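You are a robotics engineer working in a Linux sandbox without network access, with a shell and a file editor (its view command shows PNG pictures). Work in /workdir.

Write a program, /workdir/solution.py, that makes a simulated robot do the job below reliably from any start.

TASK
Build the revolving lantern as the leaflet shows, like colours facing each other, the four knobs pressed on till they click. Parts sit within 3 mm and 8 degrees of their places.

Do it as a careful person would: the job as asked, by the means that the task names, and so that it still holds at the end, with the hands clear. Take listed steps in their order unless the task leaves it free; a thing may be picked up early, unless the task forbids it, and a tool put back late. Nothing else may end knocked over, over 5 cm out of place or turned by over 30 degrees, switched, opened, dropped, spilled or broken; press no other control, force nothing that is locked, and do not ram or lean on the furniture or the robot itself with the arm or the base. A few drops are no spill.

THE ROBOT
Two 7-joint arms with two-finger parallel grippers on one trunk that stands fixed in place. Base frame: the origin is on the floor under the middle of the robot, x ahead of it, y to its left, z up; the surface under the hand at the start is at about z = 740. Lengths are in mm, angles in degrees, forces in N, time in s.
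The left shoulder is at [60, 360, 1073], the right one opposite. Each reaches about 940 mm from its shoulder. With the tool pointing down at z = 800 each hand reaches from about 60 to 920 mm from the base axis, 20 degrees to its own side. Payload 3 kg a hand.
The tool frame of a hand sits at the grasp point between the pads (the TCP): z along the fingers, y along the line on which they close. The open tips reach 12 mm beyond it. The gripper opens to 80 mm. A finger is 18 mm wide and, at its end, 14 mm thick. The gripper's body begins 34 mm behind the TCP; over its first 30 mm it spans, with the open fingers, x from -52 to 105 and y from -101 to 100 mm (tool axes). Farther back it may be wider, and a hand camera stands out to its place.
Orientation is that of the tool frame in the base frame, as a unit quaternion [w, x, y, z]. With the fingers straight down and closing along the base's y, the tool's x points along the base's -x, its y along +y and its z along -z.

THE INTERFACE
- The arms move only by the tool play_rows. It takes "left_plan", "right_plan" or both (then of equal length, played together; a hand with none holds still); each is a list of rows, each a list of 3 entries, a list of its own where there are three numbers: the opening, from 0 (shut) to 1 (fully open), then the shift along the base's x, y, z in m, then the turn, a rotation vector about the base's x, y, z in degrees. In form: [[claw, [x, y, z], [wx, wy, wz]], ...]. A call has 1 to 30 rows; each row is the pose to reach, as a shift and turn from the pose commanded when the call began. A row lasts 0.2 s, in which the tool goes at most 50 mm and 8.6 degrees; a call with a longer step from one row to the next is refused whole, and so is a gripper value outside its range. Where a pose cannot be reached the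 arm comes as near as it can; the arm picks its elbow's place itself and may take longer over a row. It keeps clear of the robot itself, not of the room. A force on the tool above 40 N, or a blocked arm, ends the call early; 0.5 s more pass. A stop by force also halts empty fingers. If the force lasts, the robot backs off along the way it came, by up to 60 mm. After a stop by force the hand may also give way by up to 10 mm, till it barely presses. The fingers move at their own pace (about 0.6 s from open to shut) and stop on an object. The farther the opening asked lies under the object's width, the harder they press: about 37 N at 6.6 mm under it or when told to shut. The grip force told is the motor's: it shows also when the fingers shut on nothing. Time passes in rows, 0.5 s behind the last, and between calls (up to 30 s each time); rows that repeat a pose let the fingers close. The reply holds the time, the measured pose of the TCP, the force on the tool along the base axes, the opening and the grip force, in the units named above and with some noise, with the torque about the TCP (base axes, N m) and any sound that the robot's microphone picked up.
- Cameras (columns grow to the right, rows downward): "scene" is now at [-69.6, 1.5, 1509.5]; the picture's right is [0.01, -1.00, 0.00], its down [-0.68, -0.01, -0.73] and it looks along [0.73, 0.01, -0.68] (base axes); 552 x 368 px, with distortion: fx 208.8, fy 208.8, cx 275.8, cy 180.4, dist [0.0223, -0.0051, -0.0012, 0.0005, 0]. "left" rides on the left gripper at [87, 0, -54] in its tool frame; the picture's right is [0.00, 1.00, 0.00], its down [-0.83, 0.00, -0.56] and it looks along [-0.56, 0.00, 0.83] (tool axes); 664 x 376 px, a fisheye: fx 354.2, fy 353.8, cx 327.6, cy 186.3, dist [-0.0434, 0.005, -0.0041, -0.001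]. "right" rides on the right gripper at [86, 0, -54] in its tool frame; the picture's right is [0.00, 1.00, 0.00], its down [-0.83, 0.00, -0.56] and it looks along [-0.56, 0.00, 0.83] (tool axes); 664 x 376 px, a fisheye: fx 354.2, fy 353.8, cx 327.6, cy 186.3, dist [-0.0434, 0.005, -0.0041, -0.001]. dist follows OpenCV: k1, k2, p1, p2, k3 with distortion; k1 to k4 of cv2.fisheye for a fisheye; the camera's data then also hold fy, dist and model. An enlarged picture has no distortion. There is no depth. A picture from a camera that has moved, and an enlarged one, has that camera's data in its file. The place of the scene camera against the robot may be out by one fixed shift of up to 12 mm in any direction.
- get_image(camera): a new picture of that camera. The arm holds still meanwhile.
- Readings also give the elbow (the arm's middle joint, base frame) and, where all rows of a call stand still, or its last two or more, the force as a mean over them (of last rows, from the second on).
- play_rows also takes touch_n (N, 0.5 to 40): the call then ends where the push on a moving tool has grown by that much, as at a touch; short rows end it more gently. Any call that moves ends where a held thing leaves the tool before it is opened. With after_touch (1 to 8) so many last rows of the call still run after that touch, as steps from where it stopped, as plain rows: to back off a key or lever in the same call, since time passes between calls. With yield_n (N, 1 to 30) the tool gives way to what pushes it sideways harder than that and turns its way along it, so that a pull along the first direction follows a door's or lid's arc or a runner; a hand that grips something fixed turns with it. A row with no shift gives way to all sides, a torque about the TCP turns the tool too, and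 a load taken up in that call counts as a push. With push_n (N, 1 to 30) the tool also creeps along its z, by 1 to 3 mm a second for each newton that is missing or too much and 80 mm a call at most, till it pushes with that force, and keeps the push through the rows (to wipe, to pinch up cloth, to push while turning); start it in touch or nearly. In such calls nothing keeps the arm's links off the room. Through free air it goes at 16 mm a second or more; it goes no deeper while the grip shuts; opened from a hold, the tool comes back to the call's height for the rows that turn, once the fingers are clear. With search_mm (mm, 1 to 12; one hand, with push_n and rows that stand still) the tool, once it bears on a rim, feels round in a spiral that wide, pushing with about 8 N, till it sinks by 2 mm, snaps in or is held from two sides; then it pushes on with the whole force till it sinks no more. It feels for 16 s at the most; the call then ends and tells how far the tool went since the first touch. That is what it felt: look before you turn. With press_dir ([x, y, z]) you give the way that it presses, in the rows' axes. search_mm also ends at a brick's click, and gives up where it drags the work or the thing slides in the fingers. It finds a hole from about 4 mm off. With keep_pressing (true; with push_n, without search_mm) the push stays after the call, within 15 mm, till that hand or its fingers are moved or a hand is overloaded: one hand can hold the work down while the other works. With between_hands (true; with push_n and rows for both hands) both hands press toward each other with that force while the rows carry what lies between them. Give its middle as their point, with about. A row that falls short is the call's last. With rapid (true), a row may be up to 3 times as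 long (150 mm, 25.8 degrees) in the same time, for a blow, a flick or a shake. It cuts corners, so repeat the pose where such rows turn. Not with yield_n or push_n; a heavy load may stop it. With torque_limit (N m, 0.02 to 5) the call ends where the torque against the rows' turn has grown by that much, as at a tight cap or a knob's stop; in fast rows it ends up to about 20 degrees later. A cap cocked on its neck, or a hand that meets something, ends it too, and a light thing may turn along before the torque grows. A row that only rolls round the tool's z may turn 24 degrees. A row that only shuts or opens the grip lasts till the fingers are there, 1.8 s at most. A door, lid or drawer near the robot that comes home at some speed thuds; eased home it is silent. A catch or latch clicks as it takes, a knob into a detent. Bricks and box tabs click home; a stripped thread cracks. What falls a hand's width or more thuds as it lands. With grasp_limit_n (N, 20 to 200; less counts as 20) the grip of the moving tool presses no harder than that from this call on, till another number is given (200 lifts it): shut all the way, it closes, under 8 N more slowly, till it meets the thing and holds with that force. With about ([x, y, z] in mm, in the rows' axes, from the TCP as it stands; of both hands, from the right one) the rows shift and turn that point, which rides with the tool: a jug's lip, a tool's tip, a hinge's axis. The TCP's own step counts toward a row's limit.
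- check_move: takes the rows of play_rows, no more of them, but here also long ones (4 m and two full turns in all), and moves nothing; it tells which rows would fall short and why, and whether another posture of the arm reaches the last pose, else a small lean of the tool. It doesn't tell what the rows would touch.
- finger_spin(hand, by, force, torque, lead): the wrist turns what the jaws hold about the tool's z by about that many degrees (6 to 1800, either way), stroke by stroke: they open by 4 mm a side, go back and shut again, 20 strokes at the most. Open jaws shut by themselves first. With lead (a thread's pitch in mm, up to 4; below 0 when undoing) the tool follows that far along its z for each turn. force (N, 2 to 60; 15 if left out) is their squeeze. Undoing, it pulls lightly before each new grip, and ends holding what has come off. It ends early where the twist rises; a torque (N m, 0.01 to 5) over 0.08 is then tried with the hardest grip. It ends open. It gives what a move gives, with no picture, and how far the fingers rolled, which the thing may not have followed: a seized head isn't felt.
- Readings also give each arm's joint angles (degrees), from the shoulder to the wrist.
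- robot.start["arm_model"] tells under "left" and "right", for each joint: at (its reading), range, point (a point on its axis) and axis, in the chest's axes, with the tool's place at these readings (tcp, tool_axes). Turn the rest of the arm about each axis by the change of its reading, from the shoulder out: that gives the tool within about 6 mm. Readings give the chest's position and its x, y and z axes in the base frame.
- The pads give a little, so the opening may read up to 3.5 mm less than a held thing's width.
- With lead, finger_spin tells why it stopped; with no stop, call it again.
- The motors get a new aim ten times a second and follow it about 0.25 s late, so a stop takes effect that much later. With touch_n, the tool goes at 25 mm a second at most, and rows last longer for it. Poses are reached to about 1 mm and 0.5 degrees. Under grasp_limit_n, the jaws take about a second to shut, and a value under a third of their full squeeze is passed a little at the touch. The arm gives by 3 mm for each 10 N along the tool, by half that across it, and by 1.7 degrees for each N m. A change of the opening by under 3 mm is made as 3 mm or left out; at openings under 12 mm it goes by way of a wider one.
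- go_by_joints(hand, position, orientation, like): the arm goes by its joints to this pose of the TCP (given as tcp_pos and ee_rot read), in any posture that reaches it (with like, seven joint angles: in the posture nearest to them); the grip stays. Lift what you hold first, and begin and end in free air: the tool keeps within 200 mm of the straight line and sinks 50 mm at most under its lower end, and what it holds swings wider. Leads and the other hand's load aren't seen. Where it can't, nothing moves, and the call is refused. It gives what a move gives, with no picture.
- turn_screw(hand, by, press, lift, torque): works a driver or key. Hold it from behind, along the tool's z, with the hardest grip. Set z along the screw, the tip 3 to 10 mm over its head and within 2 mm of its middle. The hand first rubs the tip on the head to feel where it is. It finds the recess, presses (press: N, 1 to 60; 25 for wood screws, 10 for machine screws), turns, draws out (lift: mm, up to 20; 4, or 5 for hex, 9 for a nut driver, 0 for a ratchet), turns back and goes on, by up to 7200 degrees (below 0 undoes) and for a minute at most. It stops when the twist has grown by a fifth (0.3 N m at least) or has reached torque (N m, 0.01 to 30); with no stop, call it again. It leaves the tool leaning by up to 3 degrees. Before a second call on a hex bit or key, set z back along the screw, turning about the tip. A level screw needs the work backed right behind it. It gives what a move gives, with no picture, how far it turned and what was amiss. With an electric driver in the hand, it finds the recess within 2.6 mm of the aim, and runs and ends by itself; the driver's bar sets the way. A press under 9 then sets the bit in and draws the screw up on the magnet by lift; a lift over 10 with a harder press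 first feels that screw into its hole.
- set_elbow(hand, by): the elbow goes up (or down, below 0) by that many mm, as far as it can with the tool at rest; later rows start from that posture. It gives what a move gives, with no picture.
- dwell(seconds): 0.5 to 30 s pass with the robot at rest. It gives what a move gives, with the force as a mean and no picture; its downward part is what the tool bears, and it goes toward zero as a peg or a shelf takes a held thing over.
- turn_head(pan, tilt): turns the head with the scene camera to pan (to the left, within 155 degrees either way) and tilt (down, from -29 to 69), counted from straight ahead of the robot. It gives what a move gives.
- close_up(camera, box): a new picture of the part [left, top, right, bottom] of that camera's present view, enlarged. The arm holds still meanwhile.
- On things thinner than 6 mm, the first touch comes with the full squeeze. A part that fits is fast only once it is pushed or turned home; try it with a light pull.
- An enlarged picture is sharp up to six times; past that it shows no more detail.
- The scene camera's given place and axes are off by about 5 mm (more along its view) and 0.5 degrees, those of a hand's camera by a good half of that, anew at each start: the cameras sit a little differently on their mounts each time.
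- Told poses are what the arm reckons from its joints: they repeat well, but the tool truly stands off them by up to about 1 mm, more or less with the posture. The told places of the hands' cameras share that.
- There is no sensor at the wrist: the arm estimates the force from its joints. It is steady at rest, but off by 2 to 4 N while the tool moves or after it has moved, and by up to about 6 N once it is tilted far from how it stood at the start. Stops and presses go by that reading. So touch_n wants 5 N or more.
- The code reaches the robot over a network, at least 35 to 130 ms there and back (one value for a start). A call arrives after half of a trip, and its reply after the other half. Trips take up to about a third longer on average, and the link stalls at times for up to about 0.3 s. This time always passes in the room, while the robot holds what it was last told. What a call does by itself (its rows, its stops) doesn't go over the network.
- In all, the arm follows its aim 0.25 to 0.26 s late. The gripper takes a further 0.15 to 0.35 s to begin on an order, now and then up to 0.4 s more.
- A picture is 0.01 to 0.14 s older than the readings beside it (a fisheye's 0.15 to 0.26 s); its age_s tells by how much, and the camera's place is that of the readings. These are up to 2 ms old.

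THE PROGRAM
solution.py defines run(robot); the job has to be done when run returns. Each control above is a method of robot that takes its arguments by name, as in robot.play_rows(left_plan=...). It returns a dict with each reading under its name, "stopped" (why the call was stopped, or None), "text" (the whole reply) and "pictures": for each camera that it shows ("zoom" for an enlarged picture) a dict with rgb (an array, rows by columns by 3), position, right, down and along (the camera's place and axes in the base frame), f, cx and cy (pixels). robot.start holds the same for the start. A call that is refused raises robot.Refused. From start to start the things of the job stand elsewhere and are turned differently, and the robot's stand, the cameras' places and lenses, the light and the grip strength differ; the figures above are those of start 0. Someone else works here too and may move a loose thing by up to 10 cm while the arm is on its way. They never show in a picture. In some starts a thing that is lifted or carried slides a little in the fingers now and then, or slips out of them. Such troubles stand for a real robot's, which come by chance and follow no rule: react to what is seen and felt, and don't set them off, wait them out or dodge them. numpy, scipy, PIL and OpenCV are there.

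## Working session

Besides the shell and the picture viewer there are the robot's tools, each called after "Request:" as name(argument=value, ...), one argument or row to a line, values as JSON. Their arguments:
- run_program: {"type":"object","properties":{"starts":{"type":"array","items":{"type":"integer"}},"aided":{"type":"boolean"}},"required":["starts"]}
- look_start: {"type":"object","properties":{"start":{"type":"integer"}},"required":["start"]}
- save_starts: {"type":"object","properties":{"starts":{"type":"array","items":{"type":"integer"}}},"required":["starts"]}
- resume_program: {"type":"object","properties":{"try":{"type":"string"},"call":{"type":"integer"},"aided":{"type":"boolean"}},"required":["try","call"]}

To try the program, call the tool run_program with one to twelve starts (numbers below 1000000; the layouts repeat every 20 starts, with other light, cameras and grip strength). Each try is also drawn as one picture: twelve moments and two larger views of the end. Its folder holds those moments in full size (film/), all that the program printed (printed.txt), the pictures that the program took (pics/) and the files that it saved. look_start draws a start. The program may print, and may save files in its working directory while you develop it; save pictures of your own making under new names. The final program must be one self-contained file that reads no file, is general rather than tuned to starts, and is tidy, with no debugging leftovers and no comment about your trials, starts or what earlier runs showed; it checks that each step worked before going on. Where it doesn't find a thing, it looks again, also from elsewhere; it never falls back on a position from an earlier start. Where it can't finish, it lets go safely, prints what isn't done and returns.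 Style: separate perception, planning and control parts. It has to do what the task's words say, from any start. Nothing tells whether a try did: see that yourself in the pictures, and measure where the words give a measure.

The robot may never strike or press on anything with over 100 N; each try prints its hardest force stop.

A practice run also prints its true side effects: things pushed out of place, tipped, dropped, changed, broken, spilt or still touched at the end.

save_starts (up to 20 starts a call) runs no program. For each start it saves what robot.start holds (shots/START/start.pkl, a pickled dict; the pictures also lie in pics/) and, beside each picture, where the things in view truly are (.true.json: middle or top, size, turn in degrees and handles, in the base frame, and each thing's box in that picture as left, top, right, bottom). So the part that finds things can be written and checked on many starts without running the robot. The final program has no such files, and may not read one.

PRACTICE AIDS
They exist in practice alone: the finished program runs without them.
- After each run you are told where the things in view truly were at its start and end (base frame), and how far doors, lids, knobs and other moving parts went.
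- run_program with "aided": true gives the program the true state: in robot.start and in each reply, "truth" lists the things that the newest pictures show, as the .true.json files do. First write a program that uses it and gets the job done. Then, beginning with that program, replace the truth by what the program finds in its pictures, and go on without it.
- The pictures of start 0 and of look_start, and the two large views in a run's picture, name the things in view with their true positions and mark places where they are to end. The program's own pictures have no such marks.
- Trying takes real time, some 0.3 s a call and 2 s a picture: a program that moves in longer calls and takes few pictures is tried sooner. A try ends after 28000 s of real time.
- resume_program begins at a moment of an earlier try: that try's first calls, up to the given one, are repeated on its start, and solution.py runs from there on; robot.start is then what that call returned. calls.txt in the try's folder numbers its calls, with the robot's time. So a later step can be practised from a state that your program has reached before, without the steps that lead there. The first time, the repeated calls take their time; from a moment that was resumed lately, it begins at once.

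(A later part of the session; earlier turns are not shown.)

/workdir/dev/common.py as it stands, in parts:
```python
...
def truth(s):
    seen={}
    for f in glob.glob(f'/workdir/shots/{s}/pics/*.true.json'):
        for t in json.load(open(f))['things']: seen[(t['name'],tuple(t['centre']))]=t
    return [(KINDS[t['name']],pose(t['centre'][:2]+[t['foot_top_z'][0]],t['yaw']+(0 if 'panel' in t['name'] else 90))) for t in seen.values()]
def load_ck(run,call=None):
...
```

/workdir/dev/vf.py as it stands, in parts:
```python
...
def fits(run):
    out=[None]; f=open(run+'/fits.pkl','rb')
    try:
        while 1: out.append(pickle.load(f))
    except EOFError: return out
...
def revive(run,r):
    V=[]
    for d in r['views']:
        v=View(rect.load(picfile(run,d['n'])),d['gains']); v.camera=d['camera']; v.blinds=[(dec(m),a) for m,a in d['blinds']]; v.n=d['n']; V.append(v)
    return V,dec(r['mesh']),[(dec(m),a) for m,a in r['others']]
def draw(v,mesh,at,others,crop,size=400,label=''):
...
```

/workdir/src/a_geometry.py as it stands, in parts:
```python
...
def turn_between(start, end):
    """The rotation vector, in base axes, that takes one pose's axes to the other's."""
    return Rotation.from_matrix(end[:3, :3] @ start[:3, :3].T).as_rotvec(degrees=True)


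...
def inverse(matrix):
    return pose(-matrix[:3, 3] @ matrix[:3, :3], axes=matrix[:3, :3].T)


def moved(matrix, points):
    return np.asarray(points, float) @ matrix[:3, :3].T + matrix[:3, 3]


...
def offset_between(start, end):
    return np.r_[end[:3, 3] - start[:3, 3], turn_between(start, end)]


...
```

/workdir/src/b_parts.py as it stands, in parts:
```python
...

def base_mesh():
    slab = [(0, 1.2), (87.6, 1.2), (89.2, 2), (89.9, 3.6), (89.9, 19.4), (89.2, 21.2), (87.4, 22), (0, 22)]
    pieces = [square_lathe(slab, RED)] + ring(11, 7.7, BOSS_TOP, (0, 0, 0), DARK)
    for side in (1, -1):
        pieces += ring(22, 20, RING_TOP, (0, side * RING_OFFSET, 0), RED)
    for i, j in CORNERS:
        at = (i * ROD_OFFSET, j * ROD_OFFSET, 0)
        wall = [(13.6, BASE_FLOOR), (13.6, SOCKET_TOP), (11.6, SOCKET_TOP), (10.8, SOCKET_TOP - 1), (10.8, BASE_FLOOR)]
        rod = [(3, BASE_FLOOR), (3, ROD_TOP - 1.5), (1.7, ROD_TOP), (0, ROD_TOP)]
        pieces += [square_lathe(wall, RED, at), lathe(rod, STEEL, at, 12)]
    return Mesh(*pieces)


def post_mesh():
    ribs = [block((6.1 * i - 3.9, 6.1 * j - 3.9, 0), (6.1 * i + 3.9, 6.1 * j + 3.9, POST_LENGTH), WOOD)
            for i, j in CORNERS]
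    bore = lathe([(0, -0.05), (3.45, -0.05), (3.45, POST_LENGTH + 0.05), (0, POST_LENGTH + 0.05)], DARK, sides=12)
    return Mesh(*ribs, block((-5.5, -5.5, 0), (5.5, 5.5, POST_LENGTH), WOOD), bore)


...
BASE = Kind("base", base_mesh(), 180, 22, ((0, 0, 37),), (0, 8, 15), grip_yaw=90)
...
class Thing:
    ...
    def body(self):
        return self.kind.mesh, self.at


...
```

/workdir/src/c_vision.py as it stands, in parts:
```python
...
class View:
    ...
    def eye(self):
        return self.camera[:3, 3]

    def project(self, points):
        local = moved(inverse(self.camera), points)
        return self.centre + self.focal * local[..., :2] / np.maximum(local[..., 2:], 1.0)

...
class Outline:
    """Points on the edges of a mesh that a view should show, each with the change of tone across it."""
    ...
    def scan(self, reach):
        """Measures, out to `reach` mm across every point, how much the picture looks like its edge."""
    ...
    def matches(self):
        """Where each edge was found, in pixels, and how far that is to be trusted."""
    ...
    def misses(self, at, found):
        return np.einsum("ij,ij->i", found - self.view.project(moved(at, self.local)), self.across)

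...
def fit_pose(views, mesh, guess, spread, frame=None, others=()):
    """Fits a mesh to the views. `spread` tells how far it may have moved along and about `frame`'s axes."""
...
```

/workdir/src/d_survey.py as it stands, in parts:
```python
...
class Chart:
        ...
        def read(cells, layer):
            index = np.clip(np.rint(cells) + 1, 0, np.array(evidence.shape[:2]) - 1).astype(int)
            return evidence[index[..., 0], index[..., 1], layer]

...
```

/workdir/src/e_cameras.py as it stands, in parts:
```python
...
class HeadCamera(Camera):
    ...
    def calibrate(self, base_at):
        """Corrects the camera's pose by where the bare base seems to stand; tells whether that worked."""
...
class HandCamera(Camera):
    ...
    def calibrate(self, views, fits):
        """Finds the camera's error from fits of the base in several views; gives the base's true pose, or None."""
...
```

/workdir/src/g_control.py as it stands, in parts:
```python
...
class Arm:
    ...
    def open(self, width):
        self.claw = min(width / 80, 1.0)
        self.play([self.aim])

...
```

View /tmp/m.png

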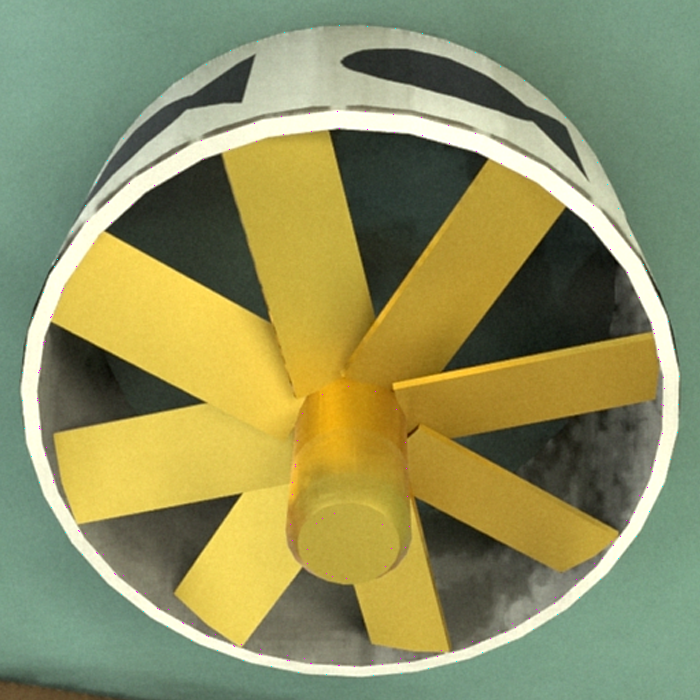

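```bash
cd /workdir && export OMP_NUM_THREADS=1 && cat > dev/h3.py <<'E'
"""h3.py RUN... : hand calibration residuals"""
exec(open('/workdir/dev/vf.py').read().split("if __name__")[0])
for name in sys.argv[1:]:
    run=glob.glob('/workdir/runs/'+name+'*')[0]; F=fits(run); job=load_ck(name)
    arms=list(job.arms.values()) if isinstance(job.arms,dict) else job.arms
    R=[r for r in F if r and isinstance(r['mesh'],str) and r['mesh']=='BASE' and len(r['views'])==1 and r['spread'][0]==5][:8]
    for a,arm in enumerate(arms):
        out=[]
        for r in R[4*a:4*a+4]:
            V,m,o=revive(run,r); v=V[0]; v.camera=v.told@arm.camera.error
            g=v.camera@inverse(r['views'][0]['camera'])@r['at']
            f=fit_pose(V,m,g,(2,2,3,.3,.3,.5),others=o); out.append('%.2f(%.1f %.1f %.1f|%.2f %.2f %.2f)'%(f.support,*f.at[:3,3],*turn_between(np.eye(4),f.at)))
        print(name[-6:],arm.side[0],offset_between(np.eye(4),arm.camera.error).round(2),*out)
E
python3 dev/h3.py 020_start4 020_start6 020_start3 020_start8 018
```

```text
start4 l [ 1.22  0.81 -0.37 -0.29  0.02  0.1 ] 0.93(786.4 83.6 740.1|0.08 0.10 -3.17) 0.81(786.2 83.4 739.6|0.01 -0.03 -3.22) 0.92(786.1 83.8 740.7|0.15 0.03 -3.19) 0.64(785.9 82.6 739.8|0.02 0.08 -3.27)
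start4 r [ 3.56  1.43  0.61 -0.02  0.03  0.06] 0.75(787.8 82.1 741.2|-0.10 -0.05 -3.22) 0.93(787.8 82.6 740.0|0.16 -0.16 -3.24) 0.91(787.5 82.9 740.3|0.15 0.15 -3.20) 0.86(789.4 84.8 738.9|0.10 -0.16 -3.19)
start6 l [ 1.25  3.02  4.82  0.22 -0.13  0.32] 0.94(720.8 19.4 740.6|-0.09 -0.02 -8.50) 0.80(720.6 18.7 739.7|-0.22 -0.09 -8.57) 0.93(720.9 19.3 739.6|-0.10 0.06 -8.51) 0.62(720.9 20.2 739.8|-0.00 0.00 -8.42)
start6 r [ 2.43 -0.26 -7.83 -0.32  0.36 -0.1 ] 0.93(720.3 19.2 739.7|-0.05 0.11 -8.61) 0.95(720.5 19.4 739.7|0.03 -0.09 -8.63) 0.93(720.2 19.1 740.1|-0.11 0.09 -8.66) 0.74(720.5 19.3 740.1|-0.03 0.03 -8.67)
start3 l [ 1.36  0.51 -2.59 -0.33  0.12 -0.05] 0.96(764.2 55.6 740.4|0.11 -0.03 8.59) 0.83(764.0 55.4 739.6|-0.04 -0.03 8.56) 0.94(764.1 55.4 740.1|0.01 0.01 8.56) 0.61(764.3 55.0 740.0|0.05 0.04 8.55)
start3 r [-1.69  1.58  0.55 -0.08 -0.42  0.15] 0.92(765.4 54.4 740.4|-0.05 -0.00 8.62) 0.73(765.1 54.8 740.1|0.06 0.04 8.70) 0.93(765.2 54.7 740.3|0.02 0.03 8.61) 0.86(766.5 56.7 739.4|0.02 -0.03 8.69)
start8 l [-0.27  1.36  1.1   0.12 -0.04  0.22] 0.97(755.8 80.7 741.3|0.12 -0.20 6.59) 0.75(755.1 80.6 740.8|0.01 0.09 6.57) 0.94(755.4 80.0 740.3|-0.12 0.16 6.56) 0.86(758.0 78.7 739.4|-0.11 -0.10 6.59)
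start8 r [-1.71 -0.44 -3.87 -0.29 -0.34  0.14] 0.92(754.8 80.0 740.0|-0.09 0.05 6.49) 0.76(754.8 80.3 739.6|0.05 -0.03 6.53) 0.93(754.6 80.0 740.0|-0.15 0.03 6.51) 0.63(754.4 81.2 740.2|-0.01 0.05 6.62)
018 l [ 0.74  1.45 -1.49 -0.11 -0.08 -0.  ] 0.96(722.2 42.9 739.9|0.09 -0.02 5.35) 0.85(722.1 42.9 739.8|-0.01 -0.03 5.27) 0.93(722.3 42.9 740.1|0.01 -0.06 5.27) 0.60(722.3 43.2 740.0|0.02 0.01 5.28)
018 r [-1.62  2.46  8.98  0.07 -0.05 -0.04] 0.91(721.9 42.4 741.8|-0.05 -0.05 5.34) 0.79(721.3 42.8 740.7|0.06 0.02 5.36) 0.93(721.4 43.0 740.4|0.03 0.11 5.34) 0.86(723.2 44.6 739.6|0.05 -0.05 5.32)
```

```bash
cd /workdir && export OMP_NUM_THREADS=1 && cat > /tmp/t.py <<'E'
exec(open('/workdir/dev/vf.py').read().split("if __name__")[0])
run='/workdir/runs/020_start4'; F=fits(run); job=load_ck('020_start4')
R=[r for r in F if r and isinstance(r['mesh'],str) and r['mesh']=='BASE' and len(r['views'])==1 and r['spread'][0]==5][:8]
ims=[]
for r in (R[3],R[7]):
    V,m,o=revive(run,r); v=V[0]
    f=fit_pose(V,m,r['at'],(2,2,3,.3,.3,.5),others=o); print(f.support,f.at[:3,3])
    im=draw(v,m,f.at,o,True,620); O=Outline(v,m,f.at,o).scan(3); found,trust=O.matches(); miss=O.misses(f.at,found)/O.scale
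    for z in np.unique(O.local[:,2].round(0)):
        k=(O.local[:,2].round(0)==z)&O.coloured
        if k.sum()>8:
            for e in np.unique(O.edge[k]):
                kk=k&(O.edge==e)
                if kk.sum()>8: print(' z',z,'mid',O.local[kk].mean(0).round(0),'n',kk.sum(),'miss %.2f sd %.2f trust %.2f'%(np.median(miss[kk]*np.sign(np.einsum('ij,ij->i',O.across[kk],O.pixels[kk]-v.project(moved(f.at,(0,0,11)))))),miss[kk].std(),trust[kk].mean()))
    ims.append(im)
cv2.imwrite('/tmp/m.png',np.hstack(ims))
E
python3 /tmp/t.py
```

```text
0.6406926406926406 [783.96  82.36 736.99]
 z 2.0 mid [-0. 89.  2.] n 24 miss -0.85 sd 0.36 trust 0.62
 z 2.0 mid [-89.   3.   2.] n 30 miss -1.11 sd 0.10 trust 0.99
 z 21.0 mid [89.  9. 21.] n 21 miss -0.08 sd 0.09 trust 1.00
 z 21.0 mid [  2. -89.  21.] n 22 miss -0.09 sd 0.11 trust 1.00
0.8626609442060086 [791.63  81.33 737.8 ]
 z 2.0 mid [-89.  -2.   2.] n 24 miss -0.09 sd 0.08 trust 0.89
 z 2.0 mid [ -2. -89.   2.] n 31 miss -0.36 sd 0.16 trust 1.00
 z 21.0 mid [89.  4. 21.] n 22 miss -0.08 sd 0.08 trust 1.00
 z 21.0 mid [-3. 89. 21.] n 22 miss 0.04 sd 0.31 trust 0.95
```

View /tmp/m.png

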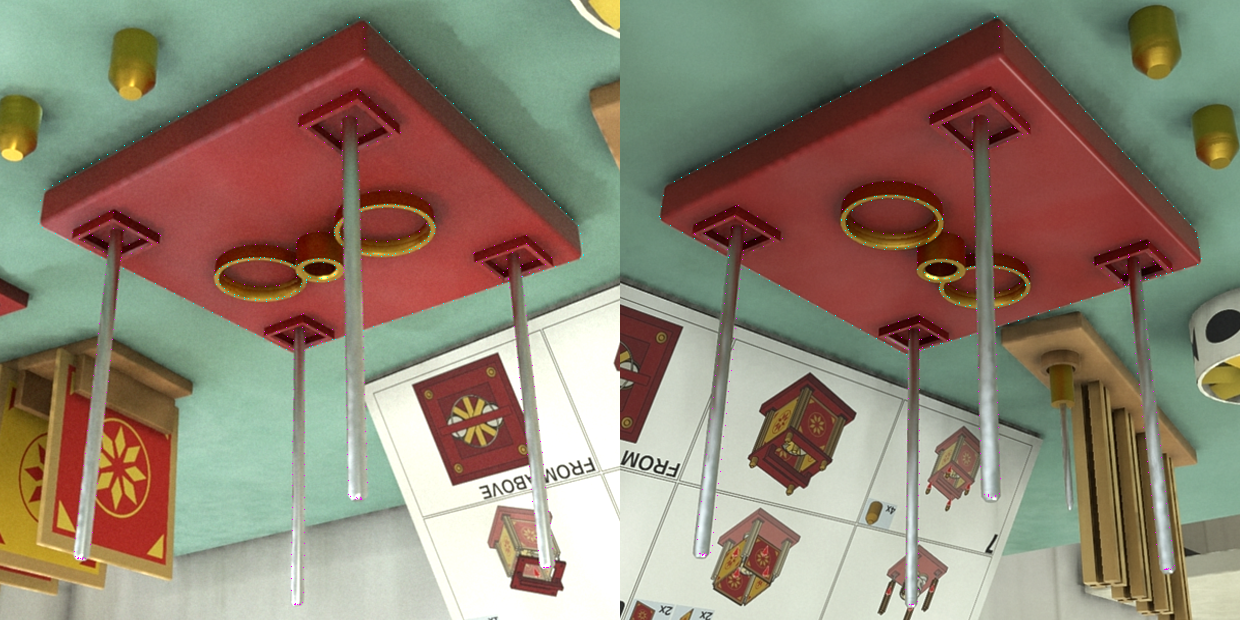

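```bash
cd /workdir && export OMP_NUM_THREADS=1 && cat > dev/h4.py <<'E'
exec(open('/workdir/dev/vf.py').read().split("if __name__")[0])
src=open('/workdir/src/b_parts.py').read(); body=src[src.index('def base_mesh'):src.index('def post_mesh')]
D=[]
for name in '020_start4 020_start6 020_start3 020_start8 018'.split():
    run=glob.glob('/workdir/runs/'+name+'*')[0]; F=fits(run); job=load_ck(name)
    arms=list(job.arms.values()) if isinstance(job.arms,dict) else job.arms
    R=[r for r in F if r and isinstance(r['mesh'],str) and r['mesh']=='BASE' and len(r['views'])==1 and r['spread'][0]==5][:8]
    for a,arm in enumerate(arms): D.append((arm,[(*revive(run,r),r['at']) for r in R[4*a:4*a+4]]))
def trial(lo,half,top):
    slab=f"    slab = [(0, {lo}), ({half-2.5}, {lo}), ({half-.7}, {lo+.8}), ({half}, {lo+2.6}), ({half}, 19.4), ({half-.7}, 21.2), ({half-2.5}, 22), (0, 22)]"
    g=dict(globals()); g['ROD_TOP']=top; L=body.split('\n'); L[1]=slab; exec('\n'.join(L),g); m=g['base_mesh']()
    S=[];E=[];Z=[];P=[]
    for arm,rs in D:
        V=[r[0][0] for r in rs]; Fs=[fit_pose(r[0],m,r[3],(2,2,2,.3,.3,.5),others=r[2]) for r in rs]
        b=arm.camera.calibrate(V,Fs); S.append([f.support for f in Fs]); Z.append(arm.camera.error[:3,3]); P.append(b[:3,3])
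        E.append([(v.told@arm.camera.error@inverse(v.camera)@f.at-b)[:3,3] for v,f in zip(V,Fs)])
    E=np.array(E); P=np.array(P)
    print(lo,half,top,'sup',np.mean(S,0),'res',np.sqrt((E**2).sum(2).mean(0)),'mean4',E[:,3].mean(0),'mount',np.mean(Z,0),'L-R',(P[0::2]-P[1::2]).std(0)[:2],flush=True)
for a in sys.argv[1:]: trial(*eval(a))
E
python3 dev/h4.py 1.2,89.9,167 2.0,89.9,167 2.5,89.9,167 2,90,167 2,89.7,167 2,89.9,166.5 2,89.9,167.5
```

```text
1.2 89.9 167 sup [0.92 0.82 0.93 0.73] res [0.79 0.5  0.37 1.69] mean4 [ 0.63  0.47 -0.32] mount [0.54 1.11 0.01] L-R [1.08 0.32]
2.0 89.9 167 sup [0.93 0.83 0.93 0.85] res [0.67 0.43 0.4  1.15] mean4 [ 0.54  0.26 -0.2 ] mount [0.53 1.02 0.14] L-R [1.02 0.32]
2.5 89.9 167 sup [0.93 0.83 0.94 0.85] res [0.58 0.48 0.42 0.79] mean4 [ 0.3   0.13 -0.  ] mount [0.53 0.92 0.35] L-R [1.01 0.31]
2 90 167 sup [0.93 0.83 0.93 0.84] res [0.67 0.46 0.36 1.18] mean4 [ 0.49  0.32 -0.17] mount [ 0.51  1.06 -0.08] L-R [1.04 0.31]
2 89.7 167 sup [0.93 0.82 0.94 0.86] res [0.75 0.47 0.51 1.09] mean4 [ 0.55  0.16 -0.2 ] mount [0.54 1.01 0.57] L-R [1.01 0.31]
2 89.9 166.5 sup [0.93 0.82 0.93 0.85] res [0.75 0.44 0.39 1.16] mean4 [ 0.56  0.22 -0.21] mount [0.52 1.03 0.12] L-R [1.04 0.32]
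2 89.9 167.5 sup [0.92 0.82 0.93 0.85] res [0.65 0.39 0.39 1.1 ] mean4 [ 0.52  0.23 -0.19] mount [0.52 1.13 0.1 ] L-R [1.02 0.32]
```

```bash
cd /workdir && export OMP_NUM_THREADS=1 && python3 dev/h4.py 3,89.9,167.3 3,89.7,167.3 3,90,167.3 3.5,89.9,167.3 2.5,89.7,167.3; sed -i 's/slab=f"    slab = .*/slab=f"    slab = [(0, {lo}), ({half-4}, {lo}), ({half-1.2}, {lo+1.2}), ({half}, {lo+4}), ({half}, 18), ({half-1.2}, 20.8), ({half-4}, 22), (0, 22)]"/' dev/h4.py; python3 dev/h4.py 2,90,167.3 2.5,90,167.3 2,90.2,167.3
```

```text
3 89.9 167.3 sup [0.93 0.82 0.94 0.84] res [0.53 0.57 0.42 0.64] mean4 [0.11 0.1  0.13] mount [0.56 0.93 0.53] L-R [1.01 0.31]
3 89.7 167.3 sup [0.93 0.82 0.94 0.83] res [0.63 0.68 0.48 0.65] mean4 [0.17 0.11 0.06] mount [0.56 1.   0.93] L-R [1.01 0.31]
3 90 167.3 sup [0.93 0.83 0.94 0.84] res [0.48 0.52 0.41 0.65] mean4 [0.07 0.1  0.16] mount [0.53 0.93 0.32] L-R [1.02 0.31]
3.5 89.9 167.3 sup [0.92 0.82 0.94 0.83] res [0.5  0.65 0.42 0.63] mean4 [-0.01  0.11  0.21] mount [0.56 0.89 0.68] L-R [1.01 0.32]
2.5 89.7 167.3 sup [0.92 0.83 0.93 0.85] res [0.67 0.54 0.5  0.82] mean4 [ 0.34  0.12 -0.05] mount [0.56 1.03 0.75] L-R [1.01 0.3 ]
2 90 167.3 sup [0.92 0.81 0.92 0.83] res [0.62 0.52 0.48 0.74] mean4 [ 0.26  0.07 -0.05] mount [0.64 1.53 1.02] L-R [1.01 0.31]
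2.5 90 167.3 sup [0.92 0.81 0.93 0.82] res [0.63 0.62 0.47 0.65] mean4 [0.15 0.09 0.03] mount [0.64 1.53 1.19] L-R [1.01 0.31]
2 90.2 167.3 sup [0.92 0.8  0.93 0.84] res [0.53 0.45 0.43 0.72] mean4 [ 0.23  0.08 -0.  ] mount [0.59 1.49 0.62] L-R [1.01 0.31]
```

```bash
cd /workdir && export OMP_NUM_THREADS=1 && sed -i 's/    slab = \[(0, 1.2).*/    slab = [(0, 3), (87.5, 3), (89.3, 3.8), (90, 5.6), (90, 19.4), (89.3, 21.2), (87.5, 22), (0, 22)]/' src/b_parts.py && cat > dev/h5.py <<'E'
exec(open('/workdir/dev/vf.py').read().split("if __name__")[0])
for name in sys.argv[1:]:
    run=glob.glob('/workdir/runs/'+name+'*')[0]; F=fits(run); job=load_ck(name); T=truth(int(run.split('start')[-1])%20)
    arms=list(job.arms.values()) if isinstance(job.arms,dict) else job.arms
    R=[r for r in F if r and isinstance(r['mesh'],str) and r['mesh']=='BASE' and len(r['views'])==1 and r['spread'][0]==5][:8]
    old={}
    for a,arm in enumerate(arms):
        rs=[(*revive(run,r),r['at']) for r in R[4*a:4*a+4]]; old[arm]=arm.camera.error
        arm.camera.calibrate([r[0][0] for r in rs],[fit_pose(r[0],BASE.mesh,r[3],(2,2,2,.3,.3,.5),others=r[2]) for r in rs])
    out=[]
    for r in F:
        if r and len(r['views'])==1 and isinstance(r['mesh'],str) and r['mesh'] in('WHEEL','LIGHT','KNOB','TOP','SPINDLE','POST') and r['spread'][0]<5:
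            V,m,o=revive(run,r); v=V[0]; arm=next(a for a in arms if np.allclose(v.told@old[a],v.camera,atol=1e-2)); v.camera=v.told@arm.camera.error
            f=fit_pose(V,m,r['at'],(3,3,3,0,0,1),others=o)
            if f.support>.5: out.append('%s%s%.0f:%.1f'%(r['mesh'][0],arm.side[0],v.eye[2]-r['at'][2,3],f.at[2,3]-r['guess'][2,3]))
    print(name,*out)
E
python3 dev/h5.py 020_start4 020_start3 018
```

```text
020_start4 Kl244:1.4 Kl111:0.6 Kl243:0.6 Kl111:1.0 Kl244:1.1 Kl242:0.6 Kl111:0.7 Ll238:0.6 Ll123:0.9 Ll239:1.1 Ll124:1.5 Sl210:0.8 Wl244:2.4 Wl178:2.4 Wl243:2.2 Wl178:2.2 Wl243:2.2 Wl178:2.1 Pl207:0.3 Pl216:0.7 Pl207:0.3 Pl208:0.2
020_start3 Kl245:0.7 Kl112:0.6 Kr243:0.3 Kr110:0.9 Kl245:0.6 Kl112:0.1 Ll240:0.6 Ll125:0.9 Ll239:0.7 Ll124:1.0 Sl211:1.0 Wl245:2.0 Wl180:1.3 Pl207:0.9 Pl217:0.4 Pl208:0.3 Pl208:0.3 Tr243:0.6 Tr212:0.9 Kl267:0.4 Kl112:0.5 Kr265:0.2 Kr111:0.0 Kl266:0.5 Kl112:0.2 Kr264:0.4 Kr110:0.1
018 Kr234:0.9 Kr103:0.5 Kl244:0.5 Kl112:0.6 Ll238:0.2 Ll124:0.7 Ll240:0.7 Ll123:0.8 Sl202:2.3 Wl244:1.9 Wl179:1.6 Pl208:0.4 Pl217:0.3 Pl208:0.3 Pl208:0.3 Tr235:1.2 Tr205:1.5 Kl267:0.4 Kl112:0.7 Kr257:1.0 Kr103:0.7 Kl267:0.2 Kl113:-0.2
```

```bash
cd /workdir && ls && wc -l src/* && cat build.sh
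```

```text
__pycache__
build.sh
dev
lg
mont.py
pics
resume.sh
runs
sb
shots
show_truth.py
solution.py
src
start0
  151 src/a_geometry.py
  224 src/b_parts.py
  261 src/c_vision.py
  132 src/d_survey.py
  191 src/e_cameras.py
  403 src/f_planning.py
  127 src/g_control.py
  171 src/h_scout.py
  279 src/i_job.py
 1939 total
#!/bin/bash
# ./build.sh [final | extra dev files...]
cd /workdir
if [ "$1" = final ]; then cat src/[a-z]_*.py > solution.py; else cat src/[a-z]_*.py "$@" dev/trace.py > solution.py; fi
python3 -m py_compile solution.py && wc -l solution.py
```

```bash
cd /workdir && cat src/a_geometry.py src/b_parts.py
```

```text
import copy
import itertools
from dataclasses import dataclass, field

import cv2
import numpy as np
from scipy import ndimage, optimize
from scipy.spatial.transform import Rotation

# =============================================================================
# Geometry: poses are 4 x 4 matrices, lengths in mm, angles in degrees
# =============================================================================

UP = np.array([0.0, 0.0, 1.0])


def turn(vector):
    return Rotation.from_rotvec(vector, degrees=True).as_matrix()


def turn_between(start, end):
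    """The rotation vector, in base axes, that takes one pose's axes to the other's."""
    return Rotation.from_matrix(end[:3, :3] @ start[:3, :3].T).as_rotvec(degrees=True)


def pose(position=(0, 0, 0), yaw=0.0, axes=None):
    matrix = np.eye(4)
    matrix[:3, :3] = turn([0, 0, yaw]) if axes is None else axes
    matrix[:3, 3] = position
    return matrix


def inverse(matrix):
    return pose(-matrix[:3, 3] @ matrix[:3, :3], axes=matrix[:3, :3].T)


def moved(matrix, points):
    return np.asarray(points, float) @ matrix[:3, :3].T + matrix[:3, 3]


def shifted(matrix, shift):
    return pose(matrix[:3, 3] + shift, axes=matrix[:3, :3])


def raised(matrix, height):
    return shifted(matrix, height * UP)


def lengthwise(matrix, length):
    return shifted(matrix, length * matrix[:3, 2])


def small_motion(twist):
    return pose(twist[:3], axes=turn(twist[3:]))


def offset_between(start, end):
    return np.r_[end[:3, 3] - start[:3, 3], turn_between(start, end)]


def angle_between(start, end):
    return float(np.linalg.norm(turn_between(start, end)))


def blend(start, end, share):
    return pose(start[:3, 3] + share * (end[:3, 3] - start[:3, 3]),
                axes=turn(share * turn_between(start, end)) @ start[:3, :3])


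def yaw_of(matrix):
    return np.degrees(np.arctan2(matrix[1, 0], matrix[0, 0]))


def tilt_of(matrix):
    return np.degrees(np.arccos(np.clip(matrix[2, 2], -1, 1)))


def wrapped(angle, period=360.0):
    return (angle + period / 2) % period - period / 2


def unit(vectors):
    return vectors / np.maximum(np.linalg.norm(vectors, axis=-1, keepdims=True), 1e-9)


def distance(first, second):
    return float(np.linalg.norm(first[:3, 3] - second[:3, 3]))


def tool_axes(yaw, pitch=0.0):
    """Fingers down, closing level; with pitch they lean toward `yaw`, away from the camera's side."""
    return turn([0, 0, yaw]) @ turn([0, -pitch, 0]) @ np.diag([-1.0, 1.0, -1.0])


class Mesh:
    """Triangles with a material each, and the edges between them."""

    def __init__(self, *pieces):
        self.pieces = pieces
        corners, triangles, materials = [], [], []
        for rings, material in pieces:
            count, sides = rings.shape[:2]
            index = sum(map(len, corners)) + np.arange(count * sides).reshape(count, sides)
            after = np.roll(index, -1, axis=1)
            faces = np.concatenate([np.stack([index[:-1], after[:-1], after[1:]], -1),
                                    np.stack([index[:-1], after[1:], index[1:]], -1)]).reshape(-1, 3)
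            corners.append(rings.reshape(-1, 3))
            triangles.append(faces)
            materials += [material] * len(faces)
        self.corners = np.concatenate(corners)
        triangles = np.concatenate(triangles)
        a, b, c = self.corners[triangles].transpose(1, 0, 2)
        normals = np.cross(b - a, c - a)
        real = np.linalg.norm(normals, axis=1) > 1e-6
        self.triangles, self.normals = triangles[real], unit(normals[real])
        self.materials = np.array(materials)[real]
        self.edges, self.edge_faces = self._edges()
        self.centre = (self.corners.min(0) + self.corners.max(0)) / 2
        self.radius = np.linalg.norm(self.corners - self.centre, axis=1).max()

    def _edges(self):
        faces_of = {}
        for face, triangle in enumerate(self.triangles):
            for i, j in itertools.combinations(sorted(triangle), 2):
                faces_of.setdefault((i, j), []).append(face)
        bent = [(edge, (faces[0], faces[-1])) for edge, faces in faces_of.items()
                if len(faces) == 1 or self.normals[faces[0]] @ self.normals[faces[1]] < 0.9999]
        return np.array([edge for edge, _ in bent]), np.array([faces for _, faces in bent])


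def joined(bodies):
    """One mesh made of several (mesh, pose)."""
    return Mesh(*[(moved(at, rings), material) for mesh, at in bodies for rings, material in mesh.pieces])


def lathe(profile, material, at=(0, 0, 0), sides=24):
    """A turned piece; the (radius, height) profile runs upward along the outer side."""
    angles = np.arange(sides) * 2 * np.pi / sides
    rings = [np.c_[r * np.cos(angles), r * np.sin(angles), np.full(sides, z)] for r, z in profile]
    return np.array(rings) + at, material


def square_lathe(profile, material, at=(0, 0, 0)):
    rings = [[(h, -h, z), (h, h, z), (-h, h, z), (-h, -h, z)] for h, z in profile]
    return np.array(rings, float) + at, material


def block(low, high, material):
    low, high = np.array(low, float), np.array(high, float)
    rings, _ = square_lathe([(0, -1), (1, -1), (1, 1), (0, 1)], material)
    return rings * (high - low) / 2 + (high + low) / 2, material


# =============================================================================
# The kit: shapes of the parts, and where the leaflet puts them on the base
# =============================================================================

GREEN, RED, WOOD, BRASS, WHITE, STEEL, BLACK, BROWN, YELLOW, DARK = range(10)
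MATERIAL_COLOURS = [(0.39, 0.50, 0.43), (0.46, 0.15, 0.14), (0.55, 0.45, 0.26), (0.38, 0.31, 0.10),
                    (0.62, 0.62, 0.60), (0.45, 0.45, 0.45), (0.12, 0.12, 0.12), (0.36, 0.25, 0.15),
                    (0.68, 0.57, 0.18), (0.14, 0.11, 0.09)]

TABLE_Z = 740.0
CORNERS = ((1, 1), (1, -1), (-1, 1), (-1, -1))
BASE_HALF, BASE_FLOOR = 90.0, 22.0
ROD_OFFSET, ROD_TOP = 65.0, 167.0
RING_OFFSET, RING_TOP, BOSS_TOP, SOCKET_TOP = 36.0, 29.0, 36.0, 27.0
POST_LENGTH, PANEL_SIZE, TOP_PLATE, SPINDLE_LENGTH = 124.0, 116.0, 8.5, 93.0
POST_RACK_FLOOR, PANEL_RACK_FLOOR, PANEL_SLOTS = 12.0, 10.0, (-72, -24, 24, 72)


def ring(outer, inner, top, at, bore):
    """A brass ring on the base; its walls mirror the red floor."""
    return [lathe([(outer, BASE_FLOOR), (outer, top)], RED, at), lathe([(outer, top), (inner, top)], BRASS, at),
            lathe([(inner, top), (inner, BASE_FLOOR)], bore, at)]


def base_mesh():
    slab = [(0, 3), (87.5, 3), (89.3, 3.8), (90, 5.6), (90, 19.4), (89.3, 21.2), (87.5, 22), (0, 22)]
    pieces = [square_lathe(slab, RED)] + ring(11, 7.7, BOSS_TOP, (0, 0, 0), DARK)
    for side in (1, -1):
        pieces += ring(22, 20, RING_TOP, (0, side * RING_OFFSET, 0), RED)
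    for i, j in CORNERS:
        at = (i * ROD_OFFSET, j * ROD_OFFSET, 0)
        wall = [(13.6, BASE_FLOOR), (13.6, SOCKET_TOP), (11.6, SOCKET_TOP), (10.8, SOCKET_TOP - 1), (10.8, BASE_FLOOR)]
        rod = [(3, BASE_FLOOR), (3, ROD_TOP - 1.5), (1.7, ROD_TOP), (0, ROD_TOP)]
        pieces += [square_lathe(wall, RED, at), lathe(rod, STEEL, at, 12)]
    return Mesh(*pieces)


def post_mesh():
    ribs = [block((6.1 * i - 3.9, 6.1 * j - 3.9, 0), (6.1 * i + 3.9, 6.1 * j + 3.9, POST_LENGTH), WOOD)
            for i, j in CORNERS]
    bore = lathe([(0, -0.05), (3.45, -0.05), (3.45, POST_LENGTH + 0.05), (0, POST_LENGTH + 0.05)], DARK, sides=12)
    return Mesh(*ribs, block((-5.5, -5.5, 0), (5.5, 5.5, POST_LENGTH), WOOD), bore)


def panel_mesh(*colour):
    """A panel, with its coloured field where the colour is given."""
    half = PANEL_SIZE / 2
    return Mesh(block((-half, -1.5, 0), (half, 1.5, PANEL_SIZE), WOOD),
                *[block((-50, -1.55, half - 50), (50, 1.55, half + 50), material) for material in colour])


def top_mesh():
    frame = square_lathe([(52, 0), (77.8, 0), (77.8, TOP_PLATE), (52, TOP_PLATE), (52, 0)], RED)
    legs = [block((-6.8, y - 7.8, TOP_PLATE), (6.8, y + 7.8, 29), RED) for y in (63.6, -63.6)]
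    holes = [lathe([(4, TOP_PLATE + 0.05), (0, TOP_PLATE + 0.05)], DARK, (i * ROD_OFFSET, j * ROD_OFFSET, 0), 16)
             for i, j in CORNERS]
    return Mesh(frame, block((-6.8, -71.4, 28.6), (6.8, 71.4, 43.5), RED), *legs, *holes)


def wheel_mesh():
    """The drum, its vanes as a disc of no sure colour, and the hub."""
    return Mesh(lathe([(0, 0), (43.2, 0), (43.2, 38), (41.2, 38)], WHITE, sides=32),
                lathe([(41.2, 38), (41.2, 37), (0, 37)], STEEL, sides=32),
                lathe([(7.1, 37), (7.1, 59), (5, 62), (0, 62)], YELLOW, sides=16))


def finger_mesh(width):
    """The fingers in the tool frame, a little oversize, for telling what they hide."""
    pieces = []
    for side in (1, -1):
        for inner, outer, low, high in ((0, 15.5, -7, 12.5), (7, 27, -36, -6)):
            y = sorted([side * (width / 2 + inner), side * (width / 2 + outer)])
            pieces.append(block((-10, y[0], low), (10, y[1], high), BLACK))
    return Mesh(*pieces)


HAND = Mesh(block((-23, -104, -126), (23, 104, -34), BLACK), block((-52, -17, -80), (-19, 17, -42), BLACK),
            block((76, -13, -78), (108, 13, -44), BLACK), block((19, -6, -96), (80, 6, -70), BLACK),
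            lathe([(0, -260), (48, -260), (48, -104), (0, -104)], BLACK, sides=12))


@dataclass(eq=False)
class Kind:
    """A sort of part. Its frame stands upright with the origin in the middle of its underside."""
    name: str
    mesh: Mesh
    period: float = 0.0       # the turn about its axis after which it is the same; 0 for a round part
    width: float = 0.0        # across the jaws
    grips: tuple = ()         # places of the TCP in the part's frame, the best first
    pitches: tuple = ()       # leans of the tool, the best first
    entry: float = 0.0        # how far above its seat it first meets the lantern
    grip_yaw: float = 0.0
    squeeze: float = 200.0
    proud: float = 2.0        # how far above its seat it may stay when it is set in lightly

    @property
    def height(self):
        return self.mesh.corners[:, 2].max()

    @property
    def stands(self):
        """Whether it can be picked up and stood on the table."""
        return self.width > 4

    @property
    def opening(self):
        return max(self.width + 10, 16)


BASE = Kind("base", base_mesh(), 180, 22, ((0, 0, 37),), (0, 8, 15), grip_yaw=90)
LIGHT = Kind("tea light", Mesh(lathe([(0, 0), (18.1, 0), (18.1, 19), (0, 19)], WHITE),
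                               lathe([(3, 19), (4.2, 24.3), (1, 33.5), (0, 33.5)], BRASS, sides=12)),
             width=36, grips=((0, 0, 22),), pitches=(4, 8, 0, 15), entry=7, squeeze=25)
SPINDLE = Kind("spindle", Mesh(lathe([(0, 0), (7, 0), (7, 29), (0, 29)], BRASS),
                               lathe([(2.2, 29), (2.2, 87), (0.7, 93), (0, 93)], STEEL, sides=12)),
               width=4.4, grips=((0, 0, 80), (0, 0, 86)), pitches=(15, 20, 8, 25, 0, 30, 35, 40, 45), entry=14)
WHEEL = Kind("shadow wheel", wheel_mesh(), width=14, grips=((0, 0, 56),), pitches=(0, 8, 15, 22), entry=15)
POST = Kind("post", post_mesh(), 90, 20, ((0, 0, 117),), (20, 25, 15, 30, 10, 35, 40, 0, 45, -25, -35, -45), entry=145)
PANEL, RED_PANEL, YELLOW_PANEL = (
    Kind(name, panel_mesh(*colour), 180, 3, ((0, 0, 106), (-20, 0, 106)),
         (15, 20, 10, 25, 30, 0, 35, -15, -25), entry=119)
    for name, *colour in (("panel",), ("red panel", RED), ("yellow panel", YELLOW)))
PANELS = (RED_PANEL, YELLOW_PANEL)
TOP = Kind("top", top_mesh(), 180, 13.6, ((0, 0, 39),), (0, 10, 20, 30, -10, -20), entry=21, grip_yaw=90)
KNOB = Kind("knob", Mesh(lathe([(0, 0), (8.5, 0), (8.5, 17.2), (4, 23), (0, 23)], BRASS)),
            width=17, grips=((0, 0, 18),), pitches=(0, 10, 20, -15, 27, -28), entry=12.5, proud=4.0)
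POST_RACK = Kind("post rack", Mesh(block((-25, -138, 0), (25, 138, POST_RACK_FLOOR), BROWN),
                                   lathe([(11.5, 12), (11.5, 22), (8.5, 22), (8.5, 12)], BROWN, (0, -108, 0))), 360)
PANEL_RACK = Kind("panel rack", Mesh(block((-45, -95, 0), (45, 95, PANEL_RACK_FLOOR), BROWN), *[
    block((-45, slot + y - 2.5, PANEL_RACK_FLOOR), (45, slot + y + 2.5, 33), BROWN)
    for slot in PANEL_SLOTS for y in (4.7, -4.7)]), 180)
LEAFLET = Kind("leaflet", Mesh(*[block((9.4 * k, -230, 17.6 * k), (9.4 * k + 10, 230, 17.6 * k + 17.6), WHITE)
                                 for k in range(15)]), 360)
LEAFLET_FOOT = Mesh(block((0, -214, 0), (1, 214, 40), WHITE), block((-30, -214, 0), (0, 214, 0.1), GREEN))

RACK_CONTENTS = {
    POST_RACK: [(SPINDLE, pose((0, -108, POST_RACK_FLOOR)))]
    + [(POST, pose((0, y, POST_RACK_FLOOR))) for y in (-54, 0, 54, 108)],
    PANEL_RACK: [(PANEL, pose((0, y, PANEL_RACK_FLOOR))) for y in PANEL_SLOTS]}

WHEEL_SEAT, KNOB_STROKE = 67.5, 2.0
SLIDE_ALLOWANCE = 20.0        # how far a part may have slid down in the fingers unnoticed
LIFTS = {SPINDLE: 25, POST: 70, RED_PANEL: 40, YELLOW_PANEL: 40}


def corner_seats(height):
    return [pose((i * ROD_OFFSET, j * ROD_OFFSET, height)) for i, j in CORNERS]


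# The leaflet's steps in their order; the base's y runs through its rings.
STEPS = (
    [(LIGHT, pose((0, side * RING_OFFSET, BASE_FLOOR))) for side in (-1, 1)]
    + [(SPINDLE, pose((0, 0, BASE_FLOOR))), (WHEEL, pose((0, 0, WHEEL_SEAT)))]
    + [(POST, seat) for seat in corner_seats(BASE_FLOOR)]
    + [(RED_PANEL, pose((side * ROD_OFFSET, 0, SOCKET_TOP), 90)) for side in (1, -1)]
    + [(YELLOW_PANEL, pose((0, side * ROD_OFFSET, SOCKET_TOP))) for side in (1, -1)]
    + [(TOP, pose((0, 0, BASE_FLOOR + POST_LENGTH)))]
    + [(KNOB, seat) for seat in corner_seats(BASE_FLOOR + POST_LENGTH + TOP_PLATE)])


@dataclass(eq=False)
class Thing:
    """A thing, with the pose where it was last known to be."""
    kind: Kind
    at: np.ndarray = field(default_factory=pose)
    lost: bool = False
    held: bool = False
    rack: object = None       # the rack that it stands in
    misses: int = 0           # how often it was not where it was believed to be
    clicked: bool = False

    @property
    def body(self):
        return self.kind.mesh, self.at


class Bench:
    """What is believed to stand where. The poses of the built parts are kept in the base's frame."""

    def __init__(self):
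        self.base, self.built = Thing(BASE), []
        self.fixtures = [Thing(kind) for kind in (POST_RACK, PANEL_RACK, LEAFLET)]
        self.loose = [Thing(kind) for kind in (TOP, WHEEL, LIGHT, LIGHT, KNOB, KNOB, KNOB, KNOB)]
        self.loose += [Thing(kind, at, rack=rack)
                       for rack in self.fixtures for kind, at in RACK_CONTENTS.get(rack.kind, [])]

    def on_table(self):
        """The things that stand on the table by themselves, the large ones first."""
        things = self.fixtures + [part for part in self.loose if not (part.rack or part.held)]
        return [self.base] + sorted(things, key=lambda thing: (thing.kind is LEAFLET) - thing.kind.mesh.radius)

    def missing(self):
        return [thing for thing in self.on_table() if thing.lost]

    def laden(self, thing):
        """The mesh of a thing together with the parts that stand on it."""
        riders = [part.body for part in self.built] if thing is self.base else [
            (part.kind.mesh, inverse(thing.at) @ part.at) for part in self.loose if part.rack is thing and not part.held]
        return joined([(thing.kind.mesh, pose())] + riders) if riders else thing.kind.mesh

    def relocate(self, thing, at):
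        for part in self.loose:
            if part.rack is thing:
                part.at = at @ inverse(thing.at) @ part.at
        thing.at, thing.lost = at, False

    def imagine(self, site=None, gone=(), new=(), built=()):
        """The bench as it would be after some changes."""
        other = copy.copy(self)
        other.base = self.base if site is None else Thing(BASE, site)
        other.loose = [part for part in self.loose if part not in gone] + list(new)
        other.built = self.built + list(built)
        return other

    def lantern(self, without=None):
        return [self.base.body] + [(part.kind.mesh, self.base.at @ part.at) for part in self.built if part is not without]

    def surroundings(self, without=None):
        return [thing.body for thing in self.fixtures + self.loose if thing is not without and not thing.held]

    def bodies(self, without=None):
        return self.lantern(without) + self.surroundings(without)
```

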